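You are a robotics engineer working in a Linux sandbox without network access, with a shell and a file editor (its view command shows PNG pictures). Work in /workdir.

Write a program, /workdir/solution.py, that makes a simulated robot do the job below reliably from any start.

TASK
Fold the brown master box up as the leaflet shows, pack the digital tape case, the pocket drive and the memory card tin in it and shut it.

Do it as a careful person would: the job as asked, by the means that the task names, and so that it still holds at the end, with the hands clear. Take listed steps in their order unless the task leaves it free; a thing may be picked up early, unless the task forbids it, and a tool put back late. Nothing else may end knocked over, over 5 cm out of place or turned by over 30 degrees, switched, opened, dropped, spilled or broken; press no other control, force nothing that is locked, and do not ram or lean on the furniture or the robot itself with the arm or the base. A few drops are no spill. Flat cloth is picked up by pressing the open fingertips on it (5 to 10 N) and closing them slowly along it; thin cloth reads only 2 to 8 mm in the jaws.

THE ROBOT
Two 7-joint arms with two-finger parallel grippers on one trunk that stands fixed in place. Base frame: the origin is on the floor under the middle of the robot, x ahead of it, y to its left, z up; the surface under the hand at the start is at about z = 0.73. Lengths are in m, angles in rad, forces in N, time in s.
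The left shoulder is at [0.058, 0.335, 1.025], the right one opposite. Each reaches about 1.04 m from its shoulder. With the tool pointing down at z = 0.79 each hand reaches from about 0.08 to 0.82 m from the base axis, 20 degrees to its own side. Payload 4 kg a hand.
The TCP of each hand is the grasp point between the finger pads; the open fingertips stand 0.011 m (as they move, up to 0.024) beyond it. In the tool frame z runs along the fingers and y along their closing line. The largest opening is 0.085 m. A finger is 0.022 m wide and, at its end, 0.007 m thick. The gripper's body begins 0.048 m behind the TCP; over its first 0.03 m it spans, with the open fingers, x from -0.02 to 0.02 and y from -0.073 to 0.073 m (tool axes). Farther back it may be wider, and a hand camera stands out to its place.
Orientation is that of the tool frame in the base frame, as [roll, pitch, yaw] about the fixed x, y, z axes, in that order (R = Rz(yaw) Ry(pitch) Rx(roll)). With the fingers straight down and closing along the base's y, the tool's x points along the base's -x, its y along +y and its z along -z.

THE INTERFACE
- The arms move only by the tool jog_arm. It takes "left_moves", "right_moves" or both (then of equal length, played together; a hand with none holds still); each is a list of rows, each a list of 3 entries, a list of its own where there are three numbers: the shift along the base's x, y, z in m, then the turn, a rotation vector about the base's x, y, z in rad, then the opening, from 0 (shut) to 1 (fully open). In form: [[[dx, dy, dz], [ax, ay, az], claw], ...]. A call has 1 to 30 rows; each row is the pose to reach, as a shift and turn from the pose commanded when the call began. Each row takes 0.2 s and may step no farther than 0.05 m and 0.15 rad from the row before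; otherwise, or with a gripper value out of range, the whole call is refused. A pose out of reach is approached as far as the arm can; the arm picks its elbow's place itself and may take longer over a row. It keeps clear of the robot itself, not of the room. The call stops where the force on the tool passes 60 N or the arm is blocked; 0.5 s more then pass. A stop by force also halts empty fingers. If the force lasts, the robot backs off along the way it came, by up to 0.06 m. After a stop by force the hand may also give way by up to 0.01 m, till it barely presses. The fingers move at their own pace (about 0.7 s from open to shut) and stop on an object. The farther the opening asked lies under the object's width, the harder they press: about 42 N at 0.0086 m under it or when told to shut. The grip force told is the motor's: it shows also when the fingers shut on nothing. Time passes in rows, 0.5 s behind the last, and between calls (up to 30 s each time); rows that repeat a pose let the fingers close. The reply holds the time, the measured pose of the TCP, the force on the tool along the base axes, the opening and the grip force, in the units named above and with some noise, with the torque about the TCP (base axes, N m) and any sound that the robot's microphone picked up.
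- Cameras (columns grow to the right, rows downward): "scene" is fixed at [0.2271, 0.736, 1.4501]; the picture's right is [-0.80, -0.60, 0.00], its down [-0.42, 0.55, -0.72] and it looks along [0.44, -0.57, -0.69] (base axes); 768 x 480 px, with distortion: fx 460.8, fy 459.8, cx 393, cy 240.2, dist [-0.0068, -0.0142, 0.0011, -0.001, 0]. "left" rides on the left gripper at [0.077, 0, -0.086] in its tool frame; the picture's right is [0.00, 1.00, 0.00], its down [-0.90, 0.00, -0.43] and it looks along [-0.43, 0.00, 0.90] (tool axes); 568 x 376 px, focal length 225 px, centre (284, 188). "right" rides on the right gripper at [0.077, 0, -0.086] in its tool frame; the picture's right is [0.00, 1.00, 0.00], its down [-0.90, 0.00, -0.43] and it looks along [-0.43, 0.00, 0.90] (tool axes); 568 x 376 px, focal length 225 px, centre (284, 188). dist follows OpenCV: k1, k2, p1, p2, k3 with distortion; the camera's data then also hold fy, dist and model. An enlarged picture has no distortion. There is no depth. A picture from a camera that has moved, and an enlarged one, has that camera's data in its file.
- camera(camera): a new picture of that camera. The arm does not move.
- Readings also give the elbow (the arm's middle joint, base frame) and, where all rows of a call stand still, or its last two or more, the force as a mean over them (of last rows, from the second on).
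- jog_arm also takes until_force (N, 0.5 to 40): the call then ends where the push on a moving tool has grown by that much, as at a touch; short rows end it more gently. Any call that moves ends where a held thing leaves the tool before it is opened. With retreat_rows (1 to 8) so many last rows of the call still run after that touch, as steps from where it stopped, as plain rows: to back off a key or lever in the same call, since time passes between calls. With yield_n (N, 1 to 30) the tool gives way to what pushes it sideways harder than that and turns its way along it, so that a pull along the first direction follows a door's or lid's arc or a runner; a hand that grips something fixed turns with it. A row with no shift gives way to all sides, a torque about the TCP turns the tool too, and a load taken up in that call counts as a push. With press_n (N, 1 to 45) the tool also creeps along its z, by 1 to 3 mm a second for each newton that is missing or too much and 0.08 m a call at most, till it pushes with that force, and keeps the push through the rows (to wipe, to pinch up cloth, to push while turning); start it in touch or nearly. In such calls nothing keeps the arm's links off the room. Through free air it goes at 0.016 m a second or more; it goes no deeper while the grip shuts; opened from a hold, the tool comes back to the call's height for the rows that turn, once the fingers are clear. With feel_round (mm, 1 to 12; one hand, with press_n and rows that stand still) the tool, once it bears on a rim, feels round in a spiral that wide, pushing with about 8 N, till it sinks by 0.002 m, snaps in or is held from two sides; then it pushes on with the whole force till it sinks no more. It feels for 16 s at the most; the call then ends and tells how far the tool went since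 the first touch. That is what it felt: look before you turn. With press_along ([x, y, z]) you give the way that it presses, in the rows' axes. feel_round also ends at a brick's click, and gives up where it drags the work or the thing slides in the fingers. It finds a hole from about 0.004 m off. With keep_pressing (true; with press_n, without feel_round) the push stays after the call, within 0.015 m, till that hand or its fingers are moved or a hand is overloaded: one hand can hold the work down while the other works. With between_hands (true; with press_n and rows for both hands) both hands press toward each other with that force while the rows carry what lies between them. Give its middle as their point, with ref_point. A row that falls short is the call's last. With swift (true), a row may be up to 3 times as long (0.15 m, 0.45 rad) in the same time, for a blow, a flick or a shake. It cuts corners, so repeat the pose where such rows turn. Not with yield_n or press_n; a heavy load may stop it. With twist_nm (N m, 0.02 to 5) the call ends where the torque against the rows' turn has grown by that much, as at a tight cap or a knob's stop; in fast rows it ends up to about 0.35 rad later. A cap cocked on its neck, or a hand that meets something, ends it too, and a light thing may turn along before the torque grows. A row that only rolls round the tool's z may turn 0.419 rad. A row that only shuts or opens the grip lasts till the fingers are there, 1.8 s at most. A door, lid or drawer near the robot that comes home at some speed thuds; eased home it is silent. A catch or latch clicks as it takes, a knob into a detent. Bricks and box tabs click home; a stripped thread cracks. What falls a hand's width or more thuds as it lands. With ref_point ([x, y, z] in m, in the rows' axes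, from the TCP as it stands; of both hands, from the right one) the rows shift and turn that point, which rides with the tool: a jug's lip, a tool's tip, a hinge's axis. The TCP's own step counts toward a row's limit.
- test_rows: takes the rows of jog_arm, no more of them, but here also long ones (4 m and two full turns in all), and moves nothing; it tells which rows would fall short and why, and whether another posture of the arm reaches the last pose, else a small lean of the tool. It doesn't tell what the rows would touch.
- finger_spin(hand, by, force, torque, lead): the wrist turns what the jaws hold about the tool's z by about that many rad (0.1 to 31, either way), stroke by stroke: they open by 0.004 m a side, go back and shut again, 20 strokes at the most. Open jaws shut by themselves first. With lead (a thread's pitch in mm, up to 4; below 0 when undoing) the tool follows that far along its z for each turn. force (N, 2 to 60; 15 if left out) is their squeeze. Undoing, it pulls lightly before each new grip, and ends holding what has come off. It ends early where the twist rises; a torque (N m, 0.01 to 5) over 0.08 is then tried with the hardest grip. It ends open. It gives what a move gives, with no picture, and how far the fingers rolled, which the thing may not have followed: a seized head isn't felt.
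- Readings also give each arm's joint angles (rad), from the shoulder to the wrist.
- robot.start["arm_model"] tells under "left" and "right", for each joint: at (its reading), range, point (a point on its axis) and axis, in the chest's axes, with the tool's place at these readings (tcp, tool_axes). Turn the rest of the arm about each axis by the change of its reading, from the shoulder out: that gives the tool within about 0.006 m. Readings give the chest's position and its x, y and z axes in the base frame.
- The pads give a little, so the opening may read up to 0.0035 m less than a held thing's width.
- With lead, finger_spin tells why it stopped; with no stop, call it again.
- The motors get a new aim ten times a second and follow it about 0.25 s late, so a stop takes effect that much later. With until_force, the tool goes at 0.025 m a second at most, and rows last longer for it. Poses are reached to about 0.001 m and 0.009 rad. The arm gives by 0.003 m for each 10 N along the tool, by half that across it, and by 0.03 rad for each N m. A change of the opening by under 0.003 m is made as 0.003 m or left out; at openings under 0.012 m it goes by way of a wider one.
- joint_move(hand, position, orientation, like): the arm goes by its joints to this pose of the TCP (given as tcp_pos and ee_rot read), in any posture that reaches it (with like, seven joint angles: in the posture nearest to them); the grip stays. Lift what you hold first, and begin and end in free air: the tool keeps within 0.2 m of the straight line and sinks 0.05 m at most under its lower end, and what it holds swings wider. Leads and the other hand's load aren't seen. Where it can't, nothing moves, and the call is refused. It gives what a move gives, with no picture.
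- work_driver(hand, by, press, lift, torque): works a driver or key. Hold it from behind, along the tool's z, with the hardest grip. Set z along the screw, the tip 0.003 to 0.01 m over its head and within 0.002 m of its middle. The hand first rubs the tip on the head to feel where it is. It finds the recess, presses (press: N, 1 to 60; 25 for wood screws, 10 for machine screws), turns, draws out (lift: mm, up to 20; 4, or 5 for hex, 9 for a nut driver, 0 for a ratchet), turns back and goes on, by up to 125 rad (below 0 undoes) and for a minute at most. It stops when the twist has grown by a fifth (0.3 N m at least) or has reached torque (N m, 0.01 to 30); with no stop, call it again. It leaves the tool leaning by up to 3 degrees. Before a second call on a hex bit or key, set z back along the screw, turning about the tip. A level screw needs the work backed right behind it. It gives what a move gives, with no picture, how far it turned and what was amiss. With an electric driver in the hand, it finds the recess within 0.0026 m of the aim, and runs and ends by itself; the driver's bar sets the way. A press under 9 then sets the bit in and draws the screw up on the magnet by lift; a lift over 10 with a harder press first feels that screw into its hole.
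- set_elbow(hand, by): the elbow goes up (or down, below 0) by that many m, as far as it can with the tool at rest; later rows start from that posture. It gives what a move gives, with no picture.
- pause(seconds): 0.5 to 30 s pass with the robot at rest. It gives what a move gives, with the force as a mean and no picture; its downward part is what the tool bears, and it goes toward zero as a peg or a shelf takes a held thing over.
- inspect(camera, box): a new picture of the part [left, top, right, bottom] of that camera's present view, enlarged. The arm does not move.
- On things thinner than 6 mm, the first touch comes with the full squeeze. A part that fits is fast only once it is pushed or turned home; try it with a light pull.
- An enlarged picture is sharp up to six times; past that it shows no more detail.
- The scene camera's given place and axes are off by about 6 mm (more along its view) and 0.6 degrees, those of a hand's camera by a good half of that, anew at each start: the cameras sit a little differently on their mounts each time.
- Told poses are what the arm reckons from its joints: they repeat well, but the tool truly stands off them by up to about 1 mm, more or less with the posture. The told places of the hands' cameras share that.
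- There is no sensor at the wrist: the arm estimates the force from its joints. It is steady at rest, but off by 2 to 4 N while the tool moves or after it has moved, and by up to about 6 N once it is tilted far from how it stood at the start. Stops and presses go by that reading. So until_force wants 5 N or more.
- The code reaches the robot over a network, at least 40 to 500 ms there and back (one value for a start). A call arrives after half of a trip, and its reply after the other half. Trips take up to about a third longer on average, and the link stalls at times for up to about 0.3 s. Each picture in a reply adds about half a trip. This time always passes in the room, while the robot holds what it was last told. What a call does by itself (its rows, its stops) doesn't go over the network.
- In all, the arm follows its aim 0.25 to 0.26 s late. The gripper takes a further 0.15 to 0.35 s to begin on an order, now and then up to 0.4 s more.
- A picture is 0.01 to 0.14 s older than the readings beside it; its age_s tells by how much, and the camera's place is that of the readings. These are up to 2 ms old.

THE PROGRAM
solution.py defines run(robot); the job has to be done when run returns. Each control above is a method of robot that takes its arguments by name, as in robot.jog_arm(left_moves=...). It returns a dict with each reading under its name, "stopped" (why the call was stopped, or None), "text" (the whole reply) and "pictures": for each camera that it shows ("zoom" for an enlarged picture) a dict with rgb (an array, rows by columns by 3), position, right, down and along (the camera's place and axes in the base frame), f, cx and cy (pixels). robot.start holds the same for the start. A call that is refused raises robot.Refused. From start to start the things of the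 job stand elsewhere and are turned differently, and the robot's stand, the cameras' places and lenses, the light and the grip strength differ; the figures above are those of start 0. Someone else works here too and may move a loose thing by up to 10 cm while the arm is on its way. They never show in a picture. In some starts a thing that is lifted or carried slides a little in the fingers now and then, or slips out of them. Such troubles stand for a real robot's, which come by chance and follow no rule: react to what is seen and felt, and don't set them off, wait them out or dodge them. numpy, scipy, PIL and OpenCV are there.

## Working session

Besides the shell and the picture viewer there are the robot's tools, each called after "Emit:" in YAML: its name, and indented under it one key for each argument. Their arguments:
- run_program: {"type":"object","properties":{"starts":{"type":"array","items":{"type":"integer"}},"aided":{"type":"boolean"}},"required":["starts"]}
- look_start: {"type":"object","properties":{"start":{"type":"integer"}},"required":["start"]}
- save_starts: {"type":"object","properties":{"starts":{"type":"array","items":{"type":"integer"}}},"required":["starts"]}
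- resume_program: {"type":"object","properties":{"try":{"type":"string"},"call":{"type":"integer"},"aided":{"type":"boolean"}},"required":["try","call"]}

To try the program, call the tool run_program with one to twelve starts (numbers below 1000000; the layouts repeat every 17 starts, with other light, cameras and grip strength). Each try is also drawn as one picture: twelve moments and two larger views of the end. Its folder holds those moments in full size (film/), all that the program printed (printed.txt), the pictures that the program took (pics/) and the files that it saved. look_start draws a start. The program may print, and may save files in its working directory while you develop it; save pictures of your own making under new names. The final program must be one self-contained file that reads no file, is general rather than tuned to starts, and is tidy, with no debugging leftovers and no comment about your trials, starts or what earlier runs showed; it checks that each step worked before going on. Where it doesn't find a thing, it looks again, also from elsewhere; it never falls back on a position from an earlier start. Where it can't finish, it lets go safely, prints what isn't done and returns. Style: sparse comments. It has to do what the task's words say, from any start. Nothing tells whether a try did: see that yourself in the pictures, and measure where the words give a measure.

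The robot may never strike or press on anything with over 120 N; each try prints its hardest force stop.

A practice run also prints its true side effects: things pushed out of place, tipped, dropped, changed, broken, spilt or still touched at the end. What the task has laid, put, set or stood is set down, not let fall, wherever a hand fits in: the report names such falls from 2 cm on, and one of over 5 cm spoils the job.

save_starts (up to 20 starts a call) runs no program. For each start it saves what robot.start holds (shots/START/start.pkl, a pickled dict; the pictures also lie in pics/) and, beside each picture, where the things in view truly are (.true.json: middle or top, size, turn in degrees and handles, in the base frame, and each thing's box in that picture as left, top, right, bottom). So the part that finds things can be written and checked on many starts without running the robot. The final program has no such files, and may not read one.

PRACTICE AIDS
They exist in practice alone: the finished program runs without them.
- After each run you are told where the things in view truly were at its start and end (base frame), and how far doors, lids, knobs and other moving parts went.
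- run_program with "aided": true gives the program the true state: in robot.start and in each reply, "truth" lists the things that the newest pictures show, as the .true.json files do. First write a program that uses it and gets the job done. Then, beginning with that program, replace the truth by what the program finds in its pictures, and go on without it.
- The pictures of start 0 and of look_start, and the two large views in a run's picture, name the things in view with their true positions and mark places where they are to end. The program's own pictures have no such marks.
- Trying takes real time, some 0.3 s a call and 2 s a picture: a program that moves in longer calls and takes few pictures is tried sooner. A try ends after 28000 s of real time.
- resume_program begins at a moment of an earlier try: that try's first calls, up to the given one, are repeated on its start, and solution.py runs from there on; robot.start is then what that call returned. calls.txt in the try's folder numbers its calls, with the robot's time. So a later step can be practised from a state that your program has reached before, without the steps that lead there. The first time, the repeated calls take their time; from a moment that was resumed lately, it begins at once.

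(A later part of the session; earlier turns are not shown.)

```bash
cd /workdir && sed -n 1,520p solution.py
```

```text
"""Folds the mailer box by its leaflet, packs the three masters and shuts it.

Lengths are in mm and angles in degrees, except at the robot's interface. The box frame has its origin on
the table under the middle of the base, X across the box and Y from the front wall toward the lid.
"""
import re

import cv2
import numpy as np
from scipy.spatial.transform import Rotation

LEFT, RIGHT = "left", "right"
EX, EY, EZ = np.eye(3)
DOWN = np.diag([-1.0, 1.0, -1.0])
SHOULDER = {LEFT: np.array([58.0, 335.0, 1025.0]), RIGHT: np.array([58.0, -335.0, 1025.0])}
WRIST_BEHIND_TCP, WRIST_REACH = 310.0, 722.0
ELBOW_OUT = [-0.2, 0.55, -0.8, 1.45, 0.4, 1.35, 2.5]
FULL_OPENING = 85.0
TABLE_Z = 730.0
CARD = 3.0


class Failed(Exception):
    pass


def unit(angle):
    return np.array([np.cos(np.radians(angle)), np.sin(np.radians(angle))])


def turn(vector):
    return Rotation.from_rotvec(np.radians(vector)).as_matrix()


def turn_of(matrix):
    return np.degrees(Rotation.from_matrix(matrix).as_rotvec())


def yawed(angle):
    c, s = unit(angle)
    return np.array([[c, -s, 0], [s, c, 0], [0, 0, 1]])


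def wrapped(angle, period=360):
    return (angle + period / 2) % period - period / 2


def mirrored(half):
    return half + [(-x, y) for x, y in reversed(half)]


def blank_panels():
    """name: (parent, point on the crease, direction away from the crease, outline in the flat blank)"""
    panels = {
        "base": (None, (0, 86.5), (0, -1), mirrored([(96.5, 86.5), (96.5, -86.5)])),
        "front": ("base", (0, -86.5), (0, -1), mirrored([(98.5, -86.5), (98.5, -140.2)])),
        "top": ("front", (0, -140.2), (0, -1), mirrored([(97, -140.2), (95, -146.7)])),
        "inner": ("top", (0, -146.7), (0, -1), mirrored([(93.8, -146.7), (91, -198.5)])),
        "back": (None, (0, 86.5), (0, 1), mirrored([(97, 86.5), (97, 140.2)])),
        "lid": ("back", (0, 140.2), (0, 1), mirrored([(93, 140.2), (93, 301.3)])),
        "flap": ("lid", (0, 301.3), (0, 1), mirrored([(87.5, 301.3), (76, 347.5)])),
    }
    side = [(96.5, -83.5), (149, -83.5), (149, 83.5), (96.5, 83.5)]
    ear = [(99.5, 83.5), (148.3, 83.5), (148.3, 123.3), (138.3, 143.3), (99.5, 143.3)]
    wing = [(92, 147), (101, 148.5), (109.5, 154), (119, 164), (129, 178), (137.5, 195), (137.5, 279.5), (92, 296.4)]
    for sx in (-1, 1):
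        panels["tab", sx] = ("inner", (0, -198.5), (0, -1),
                             [(sx * x, y) for x, y in ((36, -198.5), (71, -198.5), (70, -201.5), (37, -201.5))])
        panels["side", sx] = ("base", (sx * 96.5, 0), (sx, 0), [(sx * x, y) for x, y in side])
        panels["wing", sx] = ("lid", (sx * 91.5, 0), (sx, 0), [(sx * x, y) for x, y in wing])
        for sy in (-1, 1):
            panels["ear", sx, sy] = (("side", sx), (0, sy * 83.5), (0, sy), [(sx * x, sy * y) for x, y in ear])
    return panels


PANELS = blank_panels()


def outline_samples(outline, spacing=5.0):
    """Points along an outline, and the outline's direction at each."""
    corners = np.array([(*c, CARD / 2) for c in outline])
    points, along = [], []
    for a, b in zip(corners, np.roll(corners, -1, 0)):
        length = np.linalg.norm(b - a)
        n = max(1, round(length / spacing))
        points += [a + (b - a) * (i + 0.5) / n for i in range(n)]
        along += [(b - a) / length] * n
    return np.array(points), np.array(along), corners


SAMPLES = {name: outline_samples(panel[3]) for name, panel in PANELS.items()}


class Frame:
    """A place and heading on the table."""

    def __init__(self, x, y, yaw, z=TABLE_Z):
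        self.x, self.y, self.yaw, self.z = x, y, yaw, z

    def world(self, point):
        return np.asarray(point) @ yawed(self.yaw).T + (self.x, self.y, self.z)

    def local(self, point):
        return (np.asarray(point) - (self.x, self.y, self.z)) @ yawed(self.yaw)

    def distance(self, other):
        return np.hypot(self.x - other.x, self.y - other.y)

    def hand(self, tip, yaw, opening=0.0, lean=(0, 0), finger=None):
        """The hand's pose with its fingertips' middle at tip, or else the pad's end of the finger that lies
        toward the direction finger. lean is how far the hand's body leans toward X and Y."""
        pose = np.array([0, 0, 0, *(yawed(self.yaw)[:2, :2] @ lean), yaw + self.yaw, opening], float)
        axes = tool_axes(pose)
        side = 0 if finger is None else np.sign(axes[:, 1] @ yawed(self.yaw) @ (*finger, 0))
        pose[:3] = self.world(tip) - axes @ (0, side * opening / 2, finger_reach(opening))
        return pose


class Box(Frame):
    """The box as last seen: its frame and the angle of each crease ("base" is how far it is rocked back)."""

    def __init__(self, x, y, yaw, z=TABLE_Z, angles=None):
        super().__init__(x, y, yaw, z)
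        self.angles = dict(angles or {name: 0.0 for name in PANELS})

    def changed(self, steps):
        box = Box(self.x, self.y, self.yaw, self.z, self.angles)
        for name, step in steps.items():
            if name in PANELS:
                box.angles[name] += step
            else:
                setattr(box, name, getattr(box, name) + step)
        return box

    def placements(self):
        placed = {None: (yawed(self.yaw), np.array([self.x, self.y, self.z]))}
        for name, (parent, point, out, _) in PANELS.items():
            axes, origin = placed[parent]
            if self.angles[name]:
                bend = cv2.Rodrigues(np.radians(self.angles[name]) * np.array([out[1], -out[0], 0.0]))[0]
                crease = np.array([*point, CARD / 2])
                axes, origin = axes @ bend, origin + axes @ (crease - bend @ crease)
            placed[name] = axes, origin
        return placed


# A hand's pose is [x, y, z of the TCP, lean toward x, lean toward y, yaw (unwrapped), opening].
def tool_axes(pose):
    return turn((-pose[4], pose[3], 0)) @ yawed(pose[5]) @ DOWN


def finger_reach(opening):
    """How far the fingertips stand beyond the TCP."""
    return np.sqrt(57.15 ** 2 - (opening / 2 - 5.7) ** 2) - 32.67


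def shifted(pose, shift=(0, 0, 0), opening=None):
    return np.array([*(pose[:3] + shift), *pose[3:6], pose[6] if opening is None else opening])


def wrist_offset(hand, pose):
    return pose[:3] - WRIST_BEHIND_TCP * tool_axes(pose)[:, 2] - SHOULDER[hand]


def in_reach(hand, pose):
    return np.linalg.norm(wrist_offset(hand, pose)) < WRIST_REACH


def raised(hand, pose, height):
    """The pose lifted, and drawn toward the shoulder where the arm would be too short."""
    x, y, z = wrist_offset(hand, pose) + height * EZ
    pull = max(0, 1 - np.sqrt(WRIST_REACH ** 2 - z * z) / np.hypot(x, y))
    return shifted(pose, (-pull * x, -pull * y, height))


class Arms:
    """Turns paths of poses into rows, and keeps the last reading."""

    def __init__(self, robot):
        self.robot = robot
        self.reading = robot.start
        self.aim = {hand: np.zeros(7) for hand in SHOULDER}
        self.offset = {hand: np.zeros(3) for hand in SHOULDER}
        self.clicks = 0
        for hand in SHOULDER:
            self.aim[hand][6] = min(self.width(hand), FULL_OPENING)
            self.settle(hand)

    def pose(self, hand):
        axes = Rotation.from_euler("xyz", self.reading[hand + "_ee_rot"]).as_matrix()
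        up = -axes[:, 2]
        lean = up[:2] * np.degrees(np.arccos(np.clip(up[2], -1, 1))) / max(np.linalg.norm(up[:2]), 1e-9)
        flat = turn((-lean[1], lean[0], 0)).T @ axes @ DOWN
        yaw = self.aim[hand][5] + wrapped(np.degrees(np.arctan2(flat[1, 0], flat[0, 0])) - self.aim[hand][5])
        place = np.multiply(self.reading[hand + "_tcp_pos"], 1000) + self.offset[hand]
        return np.array([*place, *lean, yaw, self.aim[hand][6]])

    def settle(self, hand):
        """Counts further moves from where the hand really stands."""
        self.aim[hand] = self.pose(hand)

    def force(self, hand):
        return np.array(self.reading[hand + "_force"])

    def width(self, hand):
        return self.reading[hand + "_gripper_width"] * 1000

    def note(self, reading):
        self.reading = reading
        self.clicks += str(reading.get("heard") or "").count("click")

    def wait(self, seconds):
        self.note(self.robot.pause(seconds=seconds))

    def untwist(self, hand):
        """Brings an arm with its hand in free air into the posture that the paths are made for: elbow out."""
        joints = np.array(self.reading[hand + "_joint angles"])
        if joints[1] > 0 > joints[2] and joints[6] > 1.5:
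            return
        place = [0.5, 0.2 if hand == LEFT else -0.2, 1.03]
        try:
            self.note(self.robot.joint_move(hand=hand, position=place, orientation=[np.pi, 0, np.pi], like=ELBOW_OUT))
        except self.robot.Refused as trouble:
            print(f"The {hand} arm keeps its posture: {trouble}")
            return
        self.aim[hand][5] = 0
        self.settle(hand)

    def move(self, hand, *path, **options):
        return self.move_both({hand: path}, **options)

    def move_both(self, paths, step=45.0, hold=0, carrying=False, **options):
        """Returns None, or why the move ended early: "touch", "slip", "reach" or "blocked"."""
        hands = list(paths)
        last = np.array([self.aim[hand] for hand in hands])
        rows = []
        for i in range(max(map(len, paths.values()))):
            goal = np.array([paths[hand][min(i, len(paths[hand]) - 1)] for hand in hands])
            change = goal - last
            swing = np.linalg.norm(change[:, 3:5], axis=1) + np.abs(change[:, 5])
            n = int(np.ceil(max(np.linalg.norm(change[:, :3], axis=1).max() / step, swing.max() / 8, 1) - 1e-6))
            rows += [last + change * (j + 1) / n for j in range(n)]
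            last = goal
        rows += [last] * hold
        while rows:
            start = np.array([self.aim[hand] for hand in hands])
            batch = rows[:30]
            wide = [i for i, row in enumerate(batch) if np.abs(row - start)[:, 3:6].sum(1).max() > 165]
            batch = batch[:max(1, wide[0])] if wide else batch
            moves = {hand + "_moves": [self.row(start[k], row[k]) for row in batch] for k, hand in enumerate(hands)}
            self.note(self.robot.jog_arm(**moves, **options))
            stopped = self.reading["stopped"] or ""
            short = any("reach" in key for key in self.reading)
            found = re.search(r"row (\d+)", stopped)
            done = min(int(found.group(1)), len(batch)) if found else len(batch)
            for k, hand in enumerate(hands):
                self.aim[hand] = batch[done - 1][k].copy()
                if stopped or short:
                    self.settle(hand)
            if "left the tool" in stopped and not carrying:
                return self.move_both({hand: [row[k] for row in rows[done - 1:]] for k, hand in enumerate(hands)},
                                      step=step, **options)
            if stopped or short:
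                return ("slip" if "left the tool" in stopped else "touch" if "as was asked" in stopped
                        else "blocked" if stopped else "reach")
            rows = rows[len(batch):]
        return None

    @staticmethod
    def row(start, pose):
        spin = np.radians(turn_of(tool_axes(pose) @ tool_axes(start).T))
        return [((pose[:3] - start[:3]) / 1000).tolist(), spin.tolist(), float(np.clip(pose[6] / FULL_OPENING, 0, 1))]


class Picture:
    """A picture with its camera. error holds the camera's shift and turn on its mount, in its own axes, and
    how far its arm stands off the told pose."""

    def __init__(self, camera, data, error):
        self.camera, self.data = camera, data
        self.told = np.array([data["right"], data["down"], data["along"]], float).T
        self.mount(error)
        self.rgb = cv2.GaussianBlur(np.asarray(data["rgb"], np.float32), (0, 0), 0.7)
        red, green, blue = cv2.split(cv2.GaussianBlur(self.rgb, (0, 0), 0.8) + 2)
        table = (green > 1.1 * red) & (green > 0.98 * blue) & (green > 14)
        cloth = [np.median(channel[table]) for channel in (red, green, blue)] if table.any() else (54, 72, 56)
        # Colours are judged against the green table top, which takes out the camera's colour cast.
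        self.redness = np.log(red / green * cloth[1] / cloth[0])
        self.blueness = np.log(blue / green * cloth[1] / cloth[2])
        self.brightness = green / cloth[1]
        self.warmth = self.rgb[..., 0] - self.rgb[..., 1] * cloth[0] / cloth[1]
        card = (np.abs(self.redness - 0.58) < 0.22) & (np.abs(self.blueness + 0.26) < 0.29) & (red > 28)
        self.card = (card | (red > 250) & (green > 200)).astype(np.float32)
        self.table = (table & (self.redness < 0.19) & (self.blueness < 0.25)).astype(np.float32)

    def mount(self, error):
        self.position = np.multiply(self.data["position"], 1000) + self.told @ error[:3] + error[6:]
        self.axes = self.told @ cv2.Rodrigues(np.radians(error[3:6]))[0]

    def project(self, points):
        """Pixel places of points; NaN for those behind the camera."""
        seen = (points - self.position) @ self.axes
        depth = np.where(seen[..., 2] > 15, seen[..., 2], np.nan)
        x, y = seen[..., 0] / depth, seen[..., 1] / depth
        if "dist" in self.data:
            k1, k2, p1, p2, k3 = self.data["dist"]
            r2 = np.minimum(x * x + y * y, 2.0)
            gain = 1 + r2 * (k1 + r2 * (k2 + r2 * k3))
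            x, y = x * gain + 2 * p1 * x * y + p2 * (r2 + 2 * x * x), y * gain + p1 * (r2 + 2 * y * y) + 2 * p2 * x * y
        data = self.data
        return np.stack([data["cx"] - 0.5 + data["f"] * x, data["cy"] - 0.5 + data.get("fy", data["f"]) * y], -1)

    def inside(self, pixels, margin=3):
        height, width = self.card.shape
        return ((pixels >= margin) & (pixels <= (width - 1 - margin, height - 1 - margin))).all(-1)

    def on_plane(self, image, points):
        return sample(image, self.project(points))


def sample(image, pixels):
    pixels = np.nan_to_num(pixels, nan=-9).clip(-9, 9999).astype(np.float32)
    return cv2.remap(image, pixels if pixels.ndim == 3 else pixels[None], None, cv2.INTER_LINEAR)[
        slice(None) if pixels.ndim == 3 else 0]


def edge_points(box):
    """The outline samples of all panels in the world: points, directions along the outline, panel normals."""
    placed = box.placements()
    points = [SAMPLES[name][0] @ placed[name][0].T + placed[name][1] for name in PANELS]
    along = [SAMPLES[name][1] @ placed[name][0].T for name in PANELS]
    normals = [np.broadcast_to(placed[name][0][:, 2], p.shape) for name, p in zip(PANELS, points)]
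    return np.vstack(points), np.vstack(along), np.vstack(normals)


def draw_box(box, project, shape):
    mask = np.zeros(shape, np.uint8)
    for name, (axes, origin) in box.placements().items():
        if name is not None:
            rim = np.vstack([SAMPLES[name][0], SAMPLES[name][2]])
            pixels = project(np.vstack([rim + EZ * CARD / 2, rim - EZ * CARD / 2]) @ axes.T + origin)
            pixels = pixels[np.isfinite(pixels[:, 0])].clip(-8000, 8000)
            if len(pixels) > 2:
                cv2.fillConvexPoly(mask, cv2.convexHull(np.round(pixels * 8).astype(np.int32)), 1, shift=3)
    return mask


def match_outline(picture, box, search):
    """Pairs the box's outline with card edges within search pixels.
    Returns the samples' numbers and faces, the edges' pixels and normals, and how many were looked for."""
    points, along, normals = edge_points(box)
    middle = picture.project(points)
    tangent = picture.project(points + along) - middle
    across = tangent[:, ::-1] * (1, -1) / np.maximum(np.linalg.norm(tangent, axis=1, keepdims=True), 1e-9)
    index = np.tile(np.arange(len(points)), 2)
    across = np.vstack([across, -across])
    face = np.sign(((picture.project(points + normals) - middle)[index] * across).sum(1)) * CARD / 2
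    pixels = picture.project(points[index] + normals[index] * face[:, None])
    cover = draw_box(box, picture.project, picture.card.shape).astype(np.float32)
    free = picture.inside(pixels, 5)
    for gap in (2.0, 4.5):
        free &= sample(cover, pixels + across * gap) < 0.2
    index, face, pixels, across = index[free], face[free], pixels[free], across[free]
    if not len(index):
        return index, face, pixels, across, 0
    offsets = np.arange(-search - 3, search + 3.1, 0.5)
    line = pixels[:, None] + across[:, None] * offsets[:, None]
    warmth, table, card = (sample(image, line) for image in (picture.warmth, picture.table, picture.card))
    drop = warmth[:, 4:-8] - warmth[:, 8:-4]
    floor = (table.max(1, keepdims=True) < 0.5) & (warmth[:, 12:] < 0.6 * warmth[:, :-12]) & (drop > 15)
    valid = (np.maximum(card[:, :-12], card[:, 3:-9]) > 0.6) & ((table[:, 12:] > 0.6) | floor) & (drop > 4)
    valid[:, [0, -1]] = False
    valid[:, 1:-1] &= (drop[:, 1:-1] >= drop[:, :-2]) & (drop[:, 1:-1] > drop[:, 2:])
    best = np.argmax(valid * drop / (1 + (offsets[6:-6] / search) ** 2), axis=1)
    rows = np.flatnonzero(valid.any(1))
    before, peak, after = (drop[rows, best[rows] + k] for k in (-1, 0, 1))
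    offset = offsets[6:-6][best[rows]] + 0.25 * (before - after) / (before - 2 * peak + after)
    return index[rows], face[rows], pixels[rows] + across[rows] * offset[:, None], across[rows], len(index)


def fit_box(pictures, box, slack, errors=None, searches=(10, 6, 3, 2)):
    """Fits the box's outline to the pictures. slack names what may change, with its likely size; errors, if
    given, holds the cameras' mount errors, which are then fitted too.
    Returns the box, the share and number of outline points that match, and each value's uncertainty."""
    cameras = sorted({picture.camera for picture in pictures}) if errors is not None else []
    prior = np.array(list(slack.values()) + [s for camera in cameras for s in MOUNT_SLACK[camera]], float)
    values = np.array([0.0] * len(slack) + [e for camera in cameras for e in errors[camera]])

    def apply(values):
        for picture in pictures if cameras else ():
            at = len(slack) + 9 * cameras.index(picture.camera)
            errors[picture.camera] = values[at:at + 9].copy()
            picture.mount(errors[picture.camera])
        return box.changed(dict(zip(slack, values)))

    def misses(values):
        points, _, normals = edge_points(apply(values))
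        return np.nan_to_num(np.concatenate([
            ((picture.project(points[index] + normals[index] * face[:, None]) - pixels) * across).sum(1)
            for picture, (index, face, pixels, across, _) in zip(pictures, matches)]))

    for search in searches:
        now = apply(values)
        matches = [match_outline(picture, now, search) for picture in pictures]
        miss = misses(values)
        slope = np.array([(misses(values + 0.05 * e) - miss) / 0.05 for e in np.eye(len(values))]).T
        step = np.zeros(len(values))
        for scale in (search / 2, search / 3, search / 4, search / 4):
            weight = 1 / (1 + ((miss + slope @ step) / scale) ** 2) ** 2
            normal = slope.T @ (slope * weight[:, None]) + np.diag(prior ** -2)
            step = -np.linalg.solve(normal, slope.T @ (weight * miss) + values * prior ** -2)
        values = values + step
    matched = int((np.abs(misses(values)) < 1.0).sum())
    share = matched / max(1, sum(match[4] for match in matches))
    return apply(values), share, matched, dict(zip(slack, np.sqrt(np.diag(np.linalg.inv(normal)))))


MOUNT_SLACK = dict.fromkeys(SHOULDER, [4] * 3 + [0.4] * 3 + [1.5] * 3) | {"scene": [7, 7, 12] + [0.7] * 3 + [0.1] * 3}
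CELL = 4.0
GRID = np.stack(np.meshgrid(np.arange(100, 1150, CELL), np.arange(-650, 950, CELL), indexing="ij"), -1)


def plan_view(picture, image, z):
    return picture.on_plane(image, np.dstack([GRID, np.full(GRID.shape[:2], z)]))


def bare_table(pictures):
    return (np.max([plan_view(picture, picture.table, TABLE_Z) for picture in pictures], 0) > 0.6).astype(np.uint8)


def room_in(free):
    return cv2.distanceTransform(free, cv2.DIST_L2, 5) * CELL


def search_box(pictures, box, yaws):
    """The best match of the box's shadow, at any place and at these headings, with the card in the pictures."""
    half, best = 95, (-np.inf, box)
    views = [plan_view(picture, picture.card - picture.table, box.z) for picture in pictures]
    views = [cv2.copyMakeBorder(view, *[half] * 4, cv2.BORDER_CONSTANT) for view in views]
    for yaw in yaws:
        score, guess = 0, Box(box.x, box.y, yaw, box.z, box.angles)
        for picture, view in zip(pictures, views):
            def shadow(points, eye=picture.position):
                ground = eye + (points - eye) * ((eye[2] - box.z) / np.maximum(eye[2] - points[:, 2:], 20))
                return ((ground[:, :2] - (box.x, box.y)) / CELL + half)[:, ::-1]
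            shape = draw_box(guess, shadow, (2 * half + 1, 2 * half + 1))
            pattern = 2.0 * shape - cv2.dilate(shape, np.ones((13, 13))) - 0.6 * cv2.erode(shape, np.ones((13, 13)))
            score = score + cv2.matchTemplate(view, pattern.astype(np.float32), cv2.TM_CCORR)
        cell = np.unravel_index(np.argmax(score), score.shape)
        if score[cell] > best[0]:
            best = score[cell], Box(*GRID[cell], yaw, box.z, box.angles)
    return best[1]


def outline_off_card(picture, box):
    """How many outline points have bare table on their inner side."""
    points = edge_points(box)[0]
    cover = cv2.erode(draw_box(box, picture.project, picture.card.shape), np.ones((5, 5))).astype(np.float32)
    inner = [picture.project(points + step) for step in (8 * EX, -8 * EX, 8 * EY, -8 * EY)]
    return int(np.any([(sample(cover, p) > 0.9) & (sample(picture.table, p) > 0.9) for p in inner], 0).sum())


def crease_scores(picture, box, name, angles):
    """How well the panel's cut edges agree with edges in the picture, at each angle of its crease."""
    _, point, out, _ = PANELS[name]
    points, along, _ = SAMPLES[name]
    free = (points[:, :2] - point) @ out > 12
    shade = np.log(picture.rgb + 12)
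    scores = []
    for angle in angles:
        axes, origin = box.changed({name: angle - box.angles[name]}).placements()[name]
        strength = []
        for face in (-CARD / 2, CARD / 2):
            rim = (points[free] + EZ * face) @ axes.T + origin
            pixels = picture.project(rim)
            tangent = picture.project(rim + along[free] @ axes.T) - pixels
            across = 0.8 * tangent[:, ::-1] * (1, -1) / np.maximum(np.linalg.norm(tangent, axis=1, keepdims=True), 1e-9)
            step = np.linalg.norm(sample(shade, pixels + across) - sample(shade, pixels - across), axis=1)
            strength.append(np.tanh(step / 0.3) * picture.inside(pixels))
        scores.append(np.mean(strength))
    return np.array(scores)


class Item:
    def __init__(self, name, length, width, colour, slot, heading):
        self.name, self.length, self.width, self.colour = name, length, width, colour
        self.slot, self.heading = slot, heading


ITEM_HEIGHT = 16.0
ITEMS = [Item("digital tape case", 80, 56, "grey", (0, 48), 0),
         Item("pocket drive", 76, 48, "blue", (-32, -26), 90),
         Item("memory card tin", 60, 40, "red", (35, -26), 90)]


def item_masks(picture, item):
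    """Masks that may show the item's rim, and one for its middle."""
    redness, blueness = picture.redness, picture.blueness
    red = (redness + blueness > 0.58) & (redness > 0.47) & (picture.warmth > 18)
    blue = (blueness - redness > 0.12) & (blueness > 0.28)
    greys = [(blueness - redness > limit) & (redness > 0.17) & ~red & ~blue for limit in (-0.2, -0.32, -0.45)]
    dark = (picture.brightness < 0.9) & (redness > 0.12) & (blueness > -0.15) & ~blue
    pale = greys[2] & (picture.brightness > 1.1)
    masks = {"red": [red, red | pale], "blue": [blue, blue | pale],
             "grey": [*(grey | dark for grey in greys), dark, greys[2] & (picture.brightness > 0.5)]}[item.colour]
    return [mask.astype(np.float32) for mask in masks]


def item_scores(picture, item, grid, cell, z, yaws):
    """For each heading and place, how clearly all four sides of the item stand out."""
    points = np.dstack([grid, np.full(grid.shape[:2], z + ITEM_HEIGHT / 2)])
    *rims, middle = (picture.on_plane(mask, points) for mask in item_masks(picture, item))
    half = int(62 / cell)
    offsets = np.stack(np.meshgrid(*[np.arange(-half, half + 1) * cell] * 2, indexing="ij"), -1)

    def mean(image, zone):
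        return cv2.filter2D(image, -1, zone.astype(np.float32), borderType=cv2.BORDER_CONSTANT)

    def band(depth, low, high, span):
        zone = np.clip(np.minimum(depth - low, high - depth) / cell + 0.5, 0, 1) * span
```

```bash
cd /workdir && sed -n 520,1000p solution.py
```

```text
        zone = np.clip(np.minimum(depth - low, high - depth) / cell + 0.5, 0, 1) * span
        return zone / zone.sum()

    scores = []
    for yaw in yaws:
        local = offsets @ yawed(yaw)[:2, :2]
        depths = [size / 2 - sign * local[..., k]
                  for k, size in enumerate((item.length, item.width)) for sign in (-1, 1)]
        spans = [np.minimum(*depths[2:]) > 4] * 2 + [np.minimum(*depths[:2]) > 4] * 2
        steps = [band(depth, 0, 5, span) - band(depth, -9, 0, span) for depth, span in zip(depths, spans)]
        sides = np.array([[mean(rim, step) for step in steps] for rim in rims])
        contrast = (0.6 * sides.mean(1) + 0.4 * sides.min(1)).max(0)
        scores.append(contrast * np.minimum(1.6 * mean(middle, band(np.min(depths, 0), 6, 99, 1)), 1))
    return np.array(scores)


def search_item(pictures, item, within):
    """The place where the pictures agree best on the item (X along it), and how well."""
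    yaws = np.arange(-90, 90, 10)
    views = np.array([item_scores(picture, item, GRID, CELL, TABLE_Z + 5, yaws) for picture in pictures])
    views = np.sort(np.array([[cv2.dilate(score, np.ones((5, 5))) + score / 4 for score in view] for view in views]), 0)
    score = (views[-1] + views[-2]) / 2.5 * within
    k, *cell = np.unravel_index(np.argmax(score), score.shape)
    return Frame(*GRID[tuple(cell)], yaws[k], TABLE_Z + 5), score.max()


def refine_item(picture, item, near):
    """The item's place from a close picture, and how well it matches."""
    for cell, extent, turns in ((3.0, 40, np.arange(-40, 41, 8)), (1.0, 72, np.arange(-6, 7, 1.5))):
        grid = np.stack(np.meshgrid(*[np.arange(-extent, extent + 1) * cell] * 2, indexing="ij"), -1) + (near.x, near.y)
        score = item_scores(picture, item, grid, cell, near.z, near.yaw + turns)
        smooth = np.array([cv2.GaussianBlur(one, (0, 0), 1.5 / cell) for one in score])
        k, *at = np.unravel_index(np.argmax(smooth), smooth.shape)
        near = Frame(*grid[tuple(at)], near.yaw + turns[k], near.z)
    return near, score.max()
FAR_SIDE, NEAR_SIDE = ("side", 1), ("side", -1)
EARS = [("ear", 1, -1), ("ear", 1, 1), ("ear", -1, 1), ("ear", -1, -1)]
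WINGS = [("wing", 1), ("wing", -1)]
BACK_CREASE = np.array([86.5, 1.5])
WALL_TOP = 57.0
TAB_FORCE = 39.0
ARM_STIFFNESS = 2.0  # N per mm
LID_SHAPES = [dict(back=back, lid=lid, flap=flap) for back, lid, flap in (
    (88, 92, 87), (88, 76, 95), (88, 76, 52), (88, 60, 52), (75, 50, 52), (52, 52, 45), (48, 25, 52), (33, 0, 52))]


class Grip:
    """A way to hold an item: the hand's yaw in the item's frame, its lean away from its camera and across, and
    how much wider than the item it opens."""

    def __init__(self, item, yaw, along, across, play):
        self.yaw, self.along, self.across, self.play = yaw, along, across, play
        self.size = item.length if yaw % 180 else item.width
        self.opening = min(self.size + play, FULL_OPENING)
        self.plain = self.size == item.width and along < 10

    def heading(self, place):
        return wrapped(place.yaw + self.yaw + 140) - 140

    def cost(self, place):
        heading = self.heading(place)
        return (abs(self.along) + 2 * abs(self.across) + 40 * (not self.plain) + abs(heading + 30) / 30
                + 99 * (heading < -295) - self.play)

    def fingertips(self):
        ends = [(x, side * (self.opening / 2 + y), 0) for x in (-11, 0, 11) for y in (0, 5, 10) for side in (-1, 1)]
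        return ends @ yawed(self.yaw).T

    def overhang(self):
        """How far the lowest corner of the fingers lies under the middle of their tips."""
        return np.radians(11 * abs(self.along) + self.opening / 2 * abs(self.across))

    def pose(self, place, opening, extra=None):
        """For taking the item; with extra, for setting it down, leaning by that much more toward the shoulder."""
        toward = place.local(SHOULDER[RIGHT])[:2]
        side = self.across * unit(self.yaw + 90) if extra is None else extra * toward / np.linalg.norm(toward)
        return place.hand((0, 0, 0), self.heading(place) - place.yaw, opening, self.along * unit(self.yaw) + side)


def half_folded(name):
    return [{name: angle} for angle in (0, 15, 30, 60, 85)]


def rectangle(length, width):
    return np.array([(sx * length / 2, sy * width / 2, 0) for sx in (-1, 1) for sy in (-1, 1)])


class Job:
    def __init__(self, robot):
        self.robot = robot
        self.arms = Arms(robot)
        self.errors = {camera: np.zeros(9) for camera in MOUNT_SLACK}
        self.box = None
        self.holding = set()
        self.other_shapes = []
        self.loaded = False
        self.places = {}

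    # Seeing

    def take(self, camera):
        if camera in SHOULDER and camera not in self.holding:
            self.arms.settle(camera)
        return Picture(camera, self.robot.camera(camera=camera)["pictures"][camera], self.errors[camera])

    def try_fit(self, pictures, box, creases):
        """The fitted box and its merit, or None and 0."""
        slack = dict(x=8, y=8, yaw=3) | {name: 5 for name in creases}
        box, _, matched, doubt = fit_box(pictures, box, slack)
        wrong = sum(outline_off_card(picture, box) for picture in pictures)
        good = matched > 40 and wrong < 0.2 * matched and max(doubt["x"], doubt["y"], 3 * doubt["yaw"]) < 1.0
        return (box, matched - wrong) if good else (None, 0)

    def look(self, *cameras, creases=(), shapes=({},)):
        """Finds the box again, in the best fitting of these shapes. Returns how far it has moved."""
        def best(guesses, creases):
            return max((self.try_fit(pictures, guess, creases) for guess in guesses), key=lambda fit: fit[1])[0]

        def shaped(shapes):
            return [Box(self.box.x, self.box.y, self.box.yaw, TABLE_Z, self.box.angles | shape) for shape in shapes]

        guesses = shaped(shapes)
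        pictures = [self.take(camera) for camera in cameras]
        box = best(guesses, creases) if len(shapes) == 1 else None
        if box is None:
            pictures += [self.take(camera) for camera in self.errors if camera not in cameras]
            box = best(guesses, creases)
        if box is None:
            if len(shapes) == 1:
                guesses += shaped(self.other_shapes)
            yaws = self.box.yaw + np.arange(-45, 46, 5)
            guesses += [search_box(pictures, guess, yaws) for guess in guesses]
            box = best(guesses, {*creases, *(name for name, angle in self.box.angles.items() if angle)})
        if box is None:
            raise Failed("the box can't be made out")
        moved = box.distance(self.box) + 3 * abs(box.yaw - self.box.yaw)
        self.box = box
        return moved

    def hover(self, hand, pose, *creases):
        """Goes to pose(), which follows the box, and looks, till the box is where it was thought to be."""
        for _ in range(3):
            self.go(hand, pose(), hold=1)
            moved = self.look(hand, creases=creases)
            if moved < 15:
                return
            if moved > 30 and self.holding:
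                break
        raise Failed("the box doesn't stay in place")

    def measure(self, hand, name, low, high):
        """The angle at which the crease rests. One view can leave two answers, so it is seen from two heights."""
        def scan(pictures, angles):
            scores = sum(crease_scores(picture, self.box, name, angles) for picture in pictures)
            self.box.angles[name] = angles[np.argmax(scores)]

        pictures = [self.take(hand)]
        self.go(hand, raised(hand, self.arms.aim[hand], 60), hold=1)
        pictures += [self.take(hand)]
        scan(pictures + [self.take("scene")], np.arange(low, high + 0.1))
        self.box = self.try_fit(pictures, self.box, [name])[0] or self.box
        scan(pictures, np.round(self.box.angles[name]) + np.arange(-7.0, 8))
        return self.box.angles[name]

    def survey(self):
        """Finds the blank, the cameras' mount errors and the free part of the table."""
        loose = dict(x=30, y=30, yaw=8)
        for hand in SHOULDER:
            self.arms.untwist(hand)
        self.errors = {camera: np.zeros(9) for camera in MOUNT_SLACK}
        pictures = [self.take(camera) for camera in self.errors]
        box = search_box(pictures, Box(550, 200, 0), range(-180, 180, 6))
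        box = fit_box(pictures, box, loose, dict(self.errors), (14, 10, 6, 3))[0]
        view = Frame(np.clip(box.x, 450, 600), np.clip(box.y, 100, 260), 0)
        for left, right in (((0, 190, 210, 90, 0, 0), (0, -230, 190, 35, 0, -15)),
                            ((0, 200, 150, 180, 0, 22), (0, -110, 150, 0, 0, -28)),
                            ((0, 190, 190, 270, 0, 0), (0, -190, 230, -80, -10, -15)),
                            ((-40, 230, 150, 250, 0, 0), (-40, -90, 150, -170, -12, -18))):
            self.arms.move_both({hand: [view.hand(p[:3], p[3], FULL_OPENING, p[4:])]
                                 for hand, p in ((LEFT, left), (RIGHT, right))}, hold=1)
            pictures += [self.take(LEFT), self.take(RIGHT)]
        box, share, matched, _ = fit_box(pictures, box, loose, self.errors, (10, 6, 3, 2, 2))
        wrong = max(outline_off_card(picture, box) for picture in pictures)
        if share < 0.7 or matched < 400 or wrong > 20:
            raise Failed("the blank can't be made out")
        self.box = box
        bare = bare_table(pictures)
        columns = np.abs(GRID[0, :, 1] - box.y) < 450
        nearest = GRID[np.argmax(cv2.erode(bare, np.ones((3, 3)))[:, columns], 0), 0, 0] - CELL
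        self.edge = np.percentile(nearest[nearest > GRID[0, 0, 0]], 30)
        free = bare | cv2.dilate(self.footprint(box), np.ones((3, 3))) | (GRID[..., 0] < self.edge + 12)
        self.room = room_in(cv2.morphologyEx(free, cv2.MORPH_CLOSE, np.ones((3, 3))))
        for hand in SHOULDER:
            self.arms.offset[hand][:2] = self.errors[hand][6:8]
            self.arms.settle(hand)

    @staticmethod
    def footprint(box):
        return draw_box(box, lambda points: ((points[:, :2] - GRID[0, 0]) / CELL)[:, ::-1], GRID.shape[:2])

    def clearance(self, box, x, y, yaw):
        points = edge_points(Box(x, y, yaw, box.z, box.angles))[0]
        return sample(self.room, ((points[:, :2] - GRID[0, 0]) / CELL)[:, ::-1]).min()

    def free_place(self, least_y, margin):
        """Where the box, square to the robot, is in reach of both hands and clear of other things."""
        x = max(500, self.edge + (180 if self.edge < 375 else 85))
        places = [(x + dx, y) for y in range(least_y, 330, 5) for dx in (0, -15, 15, 30)
                  if abs(x + dx - self.edge - 153) > 25]
        return max(places, key=lambda p: 10 * min(self.clearance(self.box, *p, 0), margin) - p[1] - abs(p[0] - x))

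    # Moving

    def go(self, hand, *path, **options):
        ended = self.arms.move(hand, *path, **options)
        if ended in ("blocked", "reach"):
            raise Failed(f"the {hand} hand " + ("is blocked" if ended == "blocked" else "can't reach"))
        return ended

    def reaching(self, hand, frame, tip, yaw, opening=0.0, lean=(0, 0)):
        """Like frame.hand, but leaning further toward the shoulder where the arm would be too short."""
        toward = (frame.local(SHOULDER[hand]) - tip)[:2]
        for extra in range(0, 46, 3):
            pose = frame.hand(tip, yaw, opening, lean + extra * toward / np.linalg.norm(toward))
            if in_reach(hand, pose):
                break
        return pose

    def hold(self, hand, spot, yaw, lean, force, drag=(0, 0), inward=0.3, creases=()):
        """Presses on the box at spot with shut fingers, and stays so."""
        def above(height):
            return self.reaching(hand, self.box, np.add(spot, (0, 0, height)), yaw, 0, lean)

        self.hover(hand, lambda: above(100), *creases)
        self.go(hand, above(6), hold=1)
        toward = (SHOULDER[hand] - self.box.world(spot)) * (1, 1, 0)
        along = inward * toward / np.linalg.norm(toward) - EZ + yawed(self.box.yaw) @ (*drag, 0)
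        self.holding.add(hand)
        self.go(hand, self.arms.aim[hand], hold=6, press_n=force, keep_pressing=True,
                press_along=(along / np.linalg.norm(along)).tolist())
        if self.arms.force(hand)[2] < 0.5 * force:
            raise Failed("the box can't be held down")

    def release(self, hand, height=100, unload=40):
        self.arms.settle(hand)
        start = self.arms.aim[hand]
        self.go(hand, shifted(start, unload * EZ), step=20, hold=1)
        self.holding.discard(hand)
        self.arms.settle(hand)
        self.go(hand, shifted(start, height * EZ))

    def tip_height(self, hand, finger=None):
        """Height over the table of the fingertip that lies toward finger."""
        pose = self.arms.pose(hand)
        axes = tool_axes(pose)
        side = 0 if finger is None else np.sign(axes[:, 1] @ yawed(self.box.yaw) @ (*finger, 0))
        return (pose[:3] + axes @ (0, side * pose[6] / 2, finger_reach(pose[6])))[2] - self.box.z

    # Step 1: the blank flat and square in front of the robot

    def lay_out(self):
        """Slides the blank with one finger near each end; fingers nearer its middle can't turn it."""
        def finger(hand, frame, height, ahead):
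            tip = frame.world((*spots[hand], height)) + ahead
            away = np.degrees(np.arctan2(*(tip - SHOULDER[hand])[1::-1]))
            yaw = away + (180 if hand == LEFT else -180)
            pose = self.reaching(hand, Frame(0, 0, 0, 0), tip, yaw)
            return shifted(pose, 11 * np.radians(np.hypot(*pose[3:5])) * EZ)

        def slide(frames, height=None, beyond=0.0, **options):
            """The finger with the longer way presses harder; both go a little beyond, as the blank lags."""
            ways = {hand: Frame(*goal).world((*spot, 0)) - self.box.world((*spot, 0)) for hand, spot in spots.items()}
            far = {hand: max(np.linalg.norm(way), 0.1) for hand, way in ways.items()}
            paths = {hand: [finger(hand, frame, height or -1 - 5 * far[hand] / max(far.values()),
                                   ways[hand] * min(1, beyond / far[hand]) * (i + 1) / len(frames))
                            for i, frame in enumerate(frames)] for hand in ways}
            if self.arms.move_both(paths, hold=1, **options):
                raise Failed("the blank can't be slid into place")

        goal = np.array([*self.free_place(170, 38), 0.0])
        for _ in range(8):
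            spots = {hand: (np.clip(self.edge + 110 - self.box.world((0, y, 0))[0], -55, 55), y)
                     for hand, y in ((LEFT, 322), (RIGHT, -172))}
            slide([self.box], 120)
            if self.look(LEFT, RIGHT) > 15:
                continue
            start = np.array([self.box.x, self.box.y, self.box.yaw])
            if (np.abs(goal - start) < (8, 6, 2)).all():
                return
            paths = [np.vstack([np.linspace(start, start + (*unit(start[2] + 90) * back, 0), 4)[1:],
                                np.linspace(start + (*unit(start[2] + 90) * back, 0), goal, 9)[1:]])
                     for back in (0, 20, 40, 60)]
            path = max(paths, key=lambda path: min(20, *(self.clearance(self.box, *p) for p in path[2:])))
            slide([self.box], 12)
            slide([self.box], step=6)
            slide([Frame(*p) for p in path], beyond=5, step=10)
            slide([Frame(*goal)], 10, beyond=5, step=30)
            self.box = Box(*goal)
        raise Failed("the blank can't be slid into place")

    # Folding a panel that lies on the table: one finger hooks its edge and takes it round the crease

    def bend(self, hand, name, along, top, yaw, length, seconds=6.0, opening=68.0, end_opening=68.0, end_lean=6.0):
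        _, point, out, _ = PANELS[name]
        out = np.array(out, float)
        crease = np.add(point, along)
        radius = length - 9

        def at(r, z, lean=6.0, width=opening):
            return self.box.hand((*(crease + out * r), z), yaw, width, out * lean, out)

        def arc(angle):
            (c, s), up = unit(angle), np.interp(angle, (45, 90), (0, 1))
            return at(radius * c + up * 1.5 * s, radius * s + up * 1.5 * (1 - c) + (1 - up) * floor,
                      np.interp(angle, (80, 150), (6, end_lean)), np.interp(angle, (70, 120), (opening, end_opening)))

        self.hover(hand, lambda: at(length + 10, 85))
        start, floor, self.other_shapes = self.box.angles[name], 0.0, half_folded(name)
        if start < 30:
            self.go(hand, at(length + 8, 8), hold=1)
            on_table = self.go(hand, at(length + 8, -5), until_force=5) and self.tip_height(hand, out) > -3
            floor = self.tip_height(hand, out) if on_table else -5.0
            if on_table and start < 8:
                self.go(hand, at(length + 8, floor + 0.3), at(length + 3, floor), at(radius, floor - 0.5), step=5)
                self.go(hand, *map(arc, range(4, 41, 4)))
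                self.go(hand, at(length + 2, 26), at(length + 8, 15), at(length + 8, floor + 2),
                        at(length + 8, floor + 0.2), step=20)
            self.go(hand, at(length + 3, floor), at(radius, floor), step=5)
            start = 5
        else:
            start -= 25
            self.go(hand, at(length + 10, radius * unit(start)[1]))
        self.go(hand, *map(arc, [*np.arange(start, top - 1, 6), top]), hold=1)
        self.arms.wait(seconds)
        if top > 100:
            narrow = min(opening, end_opening + 20)
            self.go(hand, *map(arc, np.arange(top - 10, 90, -10)), at(22, length - 6, 6, narrow),
                    at(22, length + 30, 6, narrow), at(-130, length + 55), hold=1)
        else:
            self.go(hand, at(length, 0.6 * length), at(length + 12, 0.5 * length), step=20)
            self.go(hand, at(length + 12, 85), hold=1)

    def crease(self, hand, name, along, top, most, wanted, **style):
        """Bends the panel, again and further if need be, till it rests at the wanted angle."""
        for _ in range(4):
            if self.box.angles[name] >= wanted:
                return
            self.bend(hand, name, along, top, **style)
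            rest = self.measure(hand, name, -5, 108)
            if rest > 0.4 * top:
                top = min(most, top + 1.6 * (wanted + 3 - rest))
        if rest < wanted:
            raise Failed(f"the {label(name)} doesn't stay folded")

    # Step 2

    def raise_sides(self):
        self.go(LEFT, self.box.hand((60, 200, 130), 270, 68))
        self.hold(RIGHT, (0, -45, CARD), 0, (0, -28), 30)
        for name in (FAR_SIDE, NEAR_SIDE):
            self.crease(LEFT, name, (0, 25), 154, 165, 81, yaw=270, length=52.5)
        self.release(RIGHT)

    # Step 3: each ear is taken between the fingers and rolled round its crease

    def turn_ear(self, name, top):
        _, sx, sy = name
        sense, first_yaw = sx * sy, 90 if sx * sy > 0 else 270
        slant = turn((0, 3 * sx, 0))

        def at(angle, opening, z=35):
            tip = (sx * 96.5, sy * 83.5, 1.5) + slant @ (yawed(sense * angle) @ (0, 38 * sy, 0) + EZ * z)
            return self.box.hand(tip, first_yaw + sense * angle, opening, (3 * sx, 0))

        start, self.other_shapes = self.box.angles[name] - 5, half_folded(name)
        self.hover(LEFT, lambda: at(start, 36, 90))
        self.go(LEFT, at(start, 36))
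        self.go(LEFT, at(start, 4.5), hold=3)
        self.go(LEFT, *[at(angle, 4.5) for angle in np.arange(top, start, -7.5)[::-1]], hold=1)
        self.arms.wait(6)
        self.go(LEFT, *[at(angle, 4.5) for angle in np.linspace(top, 88, 9)[1:]],
                *[at(88, 14)] * 3, at(88, 14, 90), hold=1)

    def turn_ears(self):
        self.hold(RIGHT, (50, -178, CARD), 0, (0, -35), 12)
        for name in EARS:
            top = 143
            for _ in range(3):
                if self.box.angles[name] < 77:
                    self.turn_ear(name, top)
                    rest = self.measure(LEFT, name, -15, 110)
                    top = min(155, top + 1.6 * (84 - rest)) if rest > 55 else top
            if self.box.angles[name] < 77:
                raise Failed(f"the {label(name)} doesn't stay folded")
        self.release(RIGHT)

    # Steps 4 and 5

    def lift_front(self):
        if self.box.angles["inner"] > 12:
            return
        self.go(RIGHT, self.box.hand((50, -260, 110), 0, 56, (0, -20)))
        self.hold(LEFT, (-15, -125, CARD), 180, (0, 30), 30, drag=(0, -0.2))
        for _ in range(3):
            self.bend(RIGHT, "inner", (53, 2.7), 65, yaw=0, length=57.5, seconds=1, opening=56, end_opening=56)
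            if self.measure(RIGHT, "inner", -5, 60) > 12:
                break
        else:
            raise Failed("the front wall can't be lifted")
        self.go(RIGHT, self.box.hand((30, -230, 85), 0, 0, (0, -20)))
        self.release(LEFT)

    def roll_front(self):
        """Pushes the front wall upright, takes the inner wall over the ears and pinches the two together."""
        def at(y, z, lean, opening, x=0):
            return self.box.hand((x, y, z), 0, opening, (0, -lean), (0, 1))

        def plough(angle):
            lean = np.interp(angle, (17, 90), (35, 15))
            rim = (-86.5, 1.5) + 109 * unit(180 - angle)
            return at(*(rim - 16 * unit(90 + lean) - 11 * unit(lean)), lean, 0)

        if self.box.angles["front"]:
            shapes = [dict(front=front, top=top, inner=inner)
                      for front, top, inner in ((3, 20, 3), (25, 25, 6), (45, 25, 10), (50, 38, 70), (90, 88, 91))]
            self.look(LEFT, creases=("front", "inner"), shapes=shapes)
            if self.box.angles["front"] > 80:
                return
        self.hold(LEFT, (0, 55, CARD), 180, (0, 30), 25)
        self.hover(RIGHT, lambda: at(-215, 85, 20, 0))
        self.box.angles["front"] = max(self.box.angles["front"], 1)
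        if self.box.angles["inner"] > 55:
            self.go(RIGHT, at(-170, 100, 35, 52), at(-105, 72, 35, 52), hold=1)
            self.go(RIGHT, at(-52, 77, 35, 52), at(-44, 58, 12, 52), step=5, hold=1)
        else:
            self.go(RIGHT, at(-215, 50, 20, 0), at(-215, 30, 35, 0), hold=1)
            self.go(RIGHT, at(-212, 5, 35, 0), at(-197, 5, 35, 0), step=10)
            self.go(RIGHT, *map(plough, range(15, 91, 5)), hold=1)
            self.go(RIGHT, at(-73, 87, 15, 25), at(-53, 79, 14, 52), at(-46, 68, 13, 52), at(-44, 58, 12, 52),
                    step=5, hold=1)
        self.box.angles.update(front=50, top=38, inner=70)
        self.go(RIGHT, at(-45, 48, 10, 45), at(-49, 39, 8, 39.5), at(-55, 31, 6, 33), at(-61.2, 26, 4, 27),
                step=4, hold=1)
        self.go(RIGHT, at(-72.4, 21.3, 0, 16), step=3, hold=2)
        self.go(RIGHT, at(-80, 21, 0, 7), step=3, hold=8)
        for _ in range(4):
            if self.arms.width(RIGHT) > 11.5:
                self.go(RIGHT, at(-80, 21, 0, self.arms.width(RIGHT) + 3), hold=3)
                self.go(RIGHT, at(-80, 21, 0, 3), hold=10)
        if not 7.5 < self.arms.width(RIGHT) < 13:
            raise Failed("the inner wall doesn't fold over")
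        self.go(RIGHT, at(-80, 21, 0, 10), hold=3)
        self.go(RIGHT, at(-78.2, 14, 0, 10, 25), step=10, hold=1)
        self.go(RIGHT, at(-79.7, 14, 0, 7, 25), hold=4)
        self.holding.add(RIGHT)
        self.release(LEFT)
        locked = self.press_tabs()
        self.go(RIGHT, at(-68, 24, 0, 30, 25), step=4, hold=3)
        self.holding.discard(RIGHT)
        self.go(RIGHT, at(-68, 100, 0, 30, 25), at(-200, 150, 0, 30, 25))
        self.go(LEFT, shifted(self.arms.aim[LEFT], 50 * EZ), self.box.hand((-60, 0, 150), 270, 0, (-15, 25)))
        if not locked:
            raise Failed("the tabs don't click home")
        self.box.angles.update(dict.fromkeys([*EARS[::3], FAR_SIDE, NEAR_SIDE, "front"], 89), top=86, inner=94)

    def press_tabs(self):
        """Presses on the wall's top and eases the right hand's pinch, whose friction holds the wall up.
        Tabs that land beside their slots are drawn back over them by a firm pinch, with the press lifted."""
        def at(y, z):
            return self.box.hand((-60, y, z), 270, 0, (-15, 25))

        def pinch(opening):
            self.go(RIGHT, shifted(self.arms.aim[RIGHT], opening=opening), hold=8)

        wanted = self.arms.clicks + 2
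        self.go(LEFT, self.box.hand((-50, 40, 100), 225, 0, (0, 25)), at(-70, 95), at(-82, 68), hold=1)
        self.go(LEFT, at(-82, 48), step=2, hold=2)
        height = np.clip(48 - (TAB_FORCE - self.arms.force(LEFT)[2]) / ARM_STIFFNESS, 38, 45)
        for deeper in (0, 1, 2, 3):
            self.go(LEFT, at(-82, height - deeper), step=2, hold=2)
            pinch(10)
```

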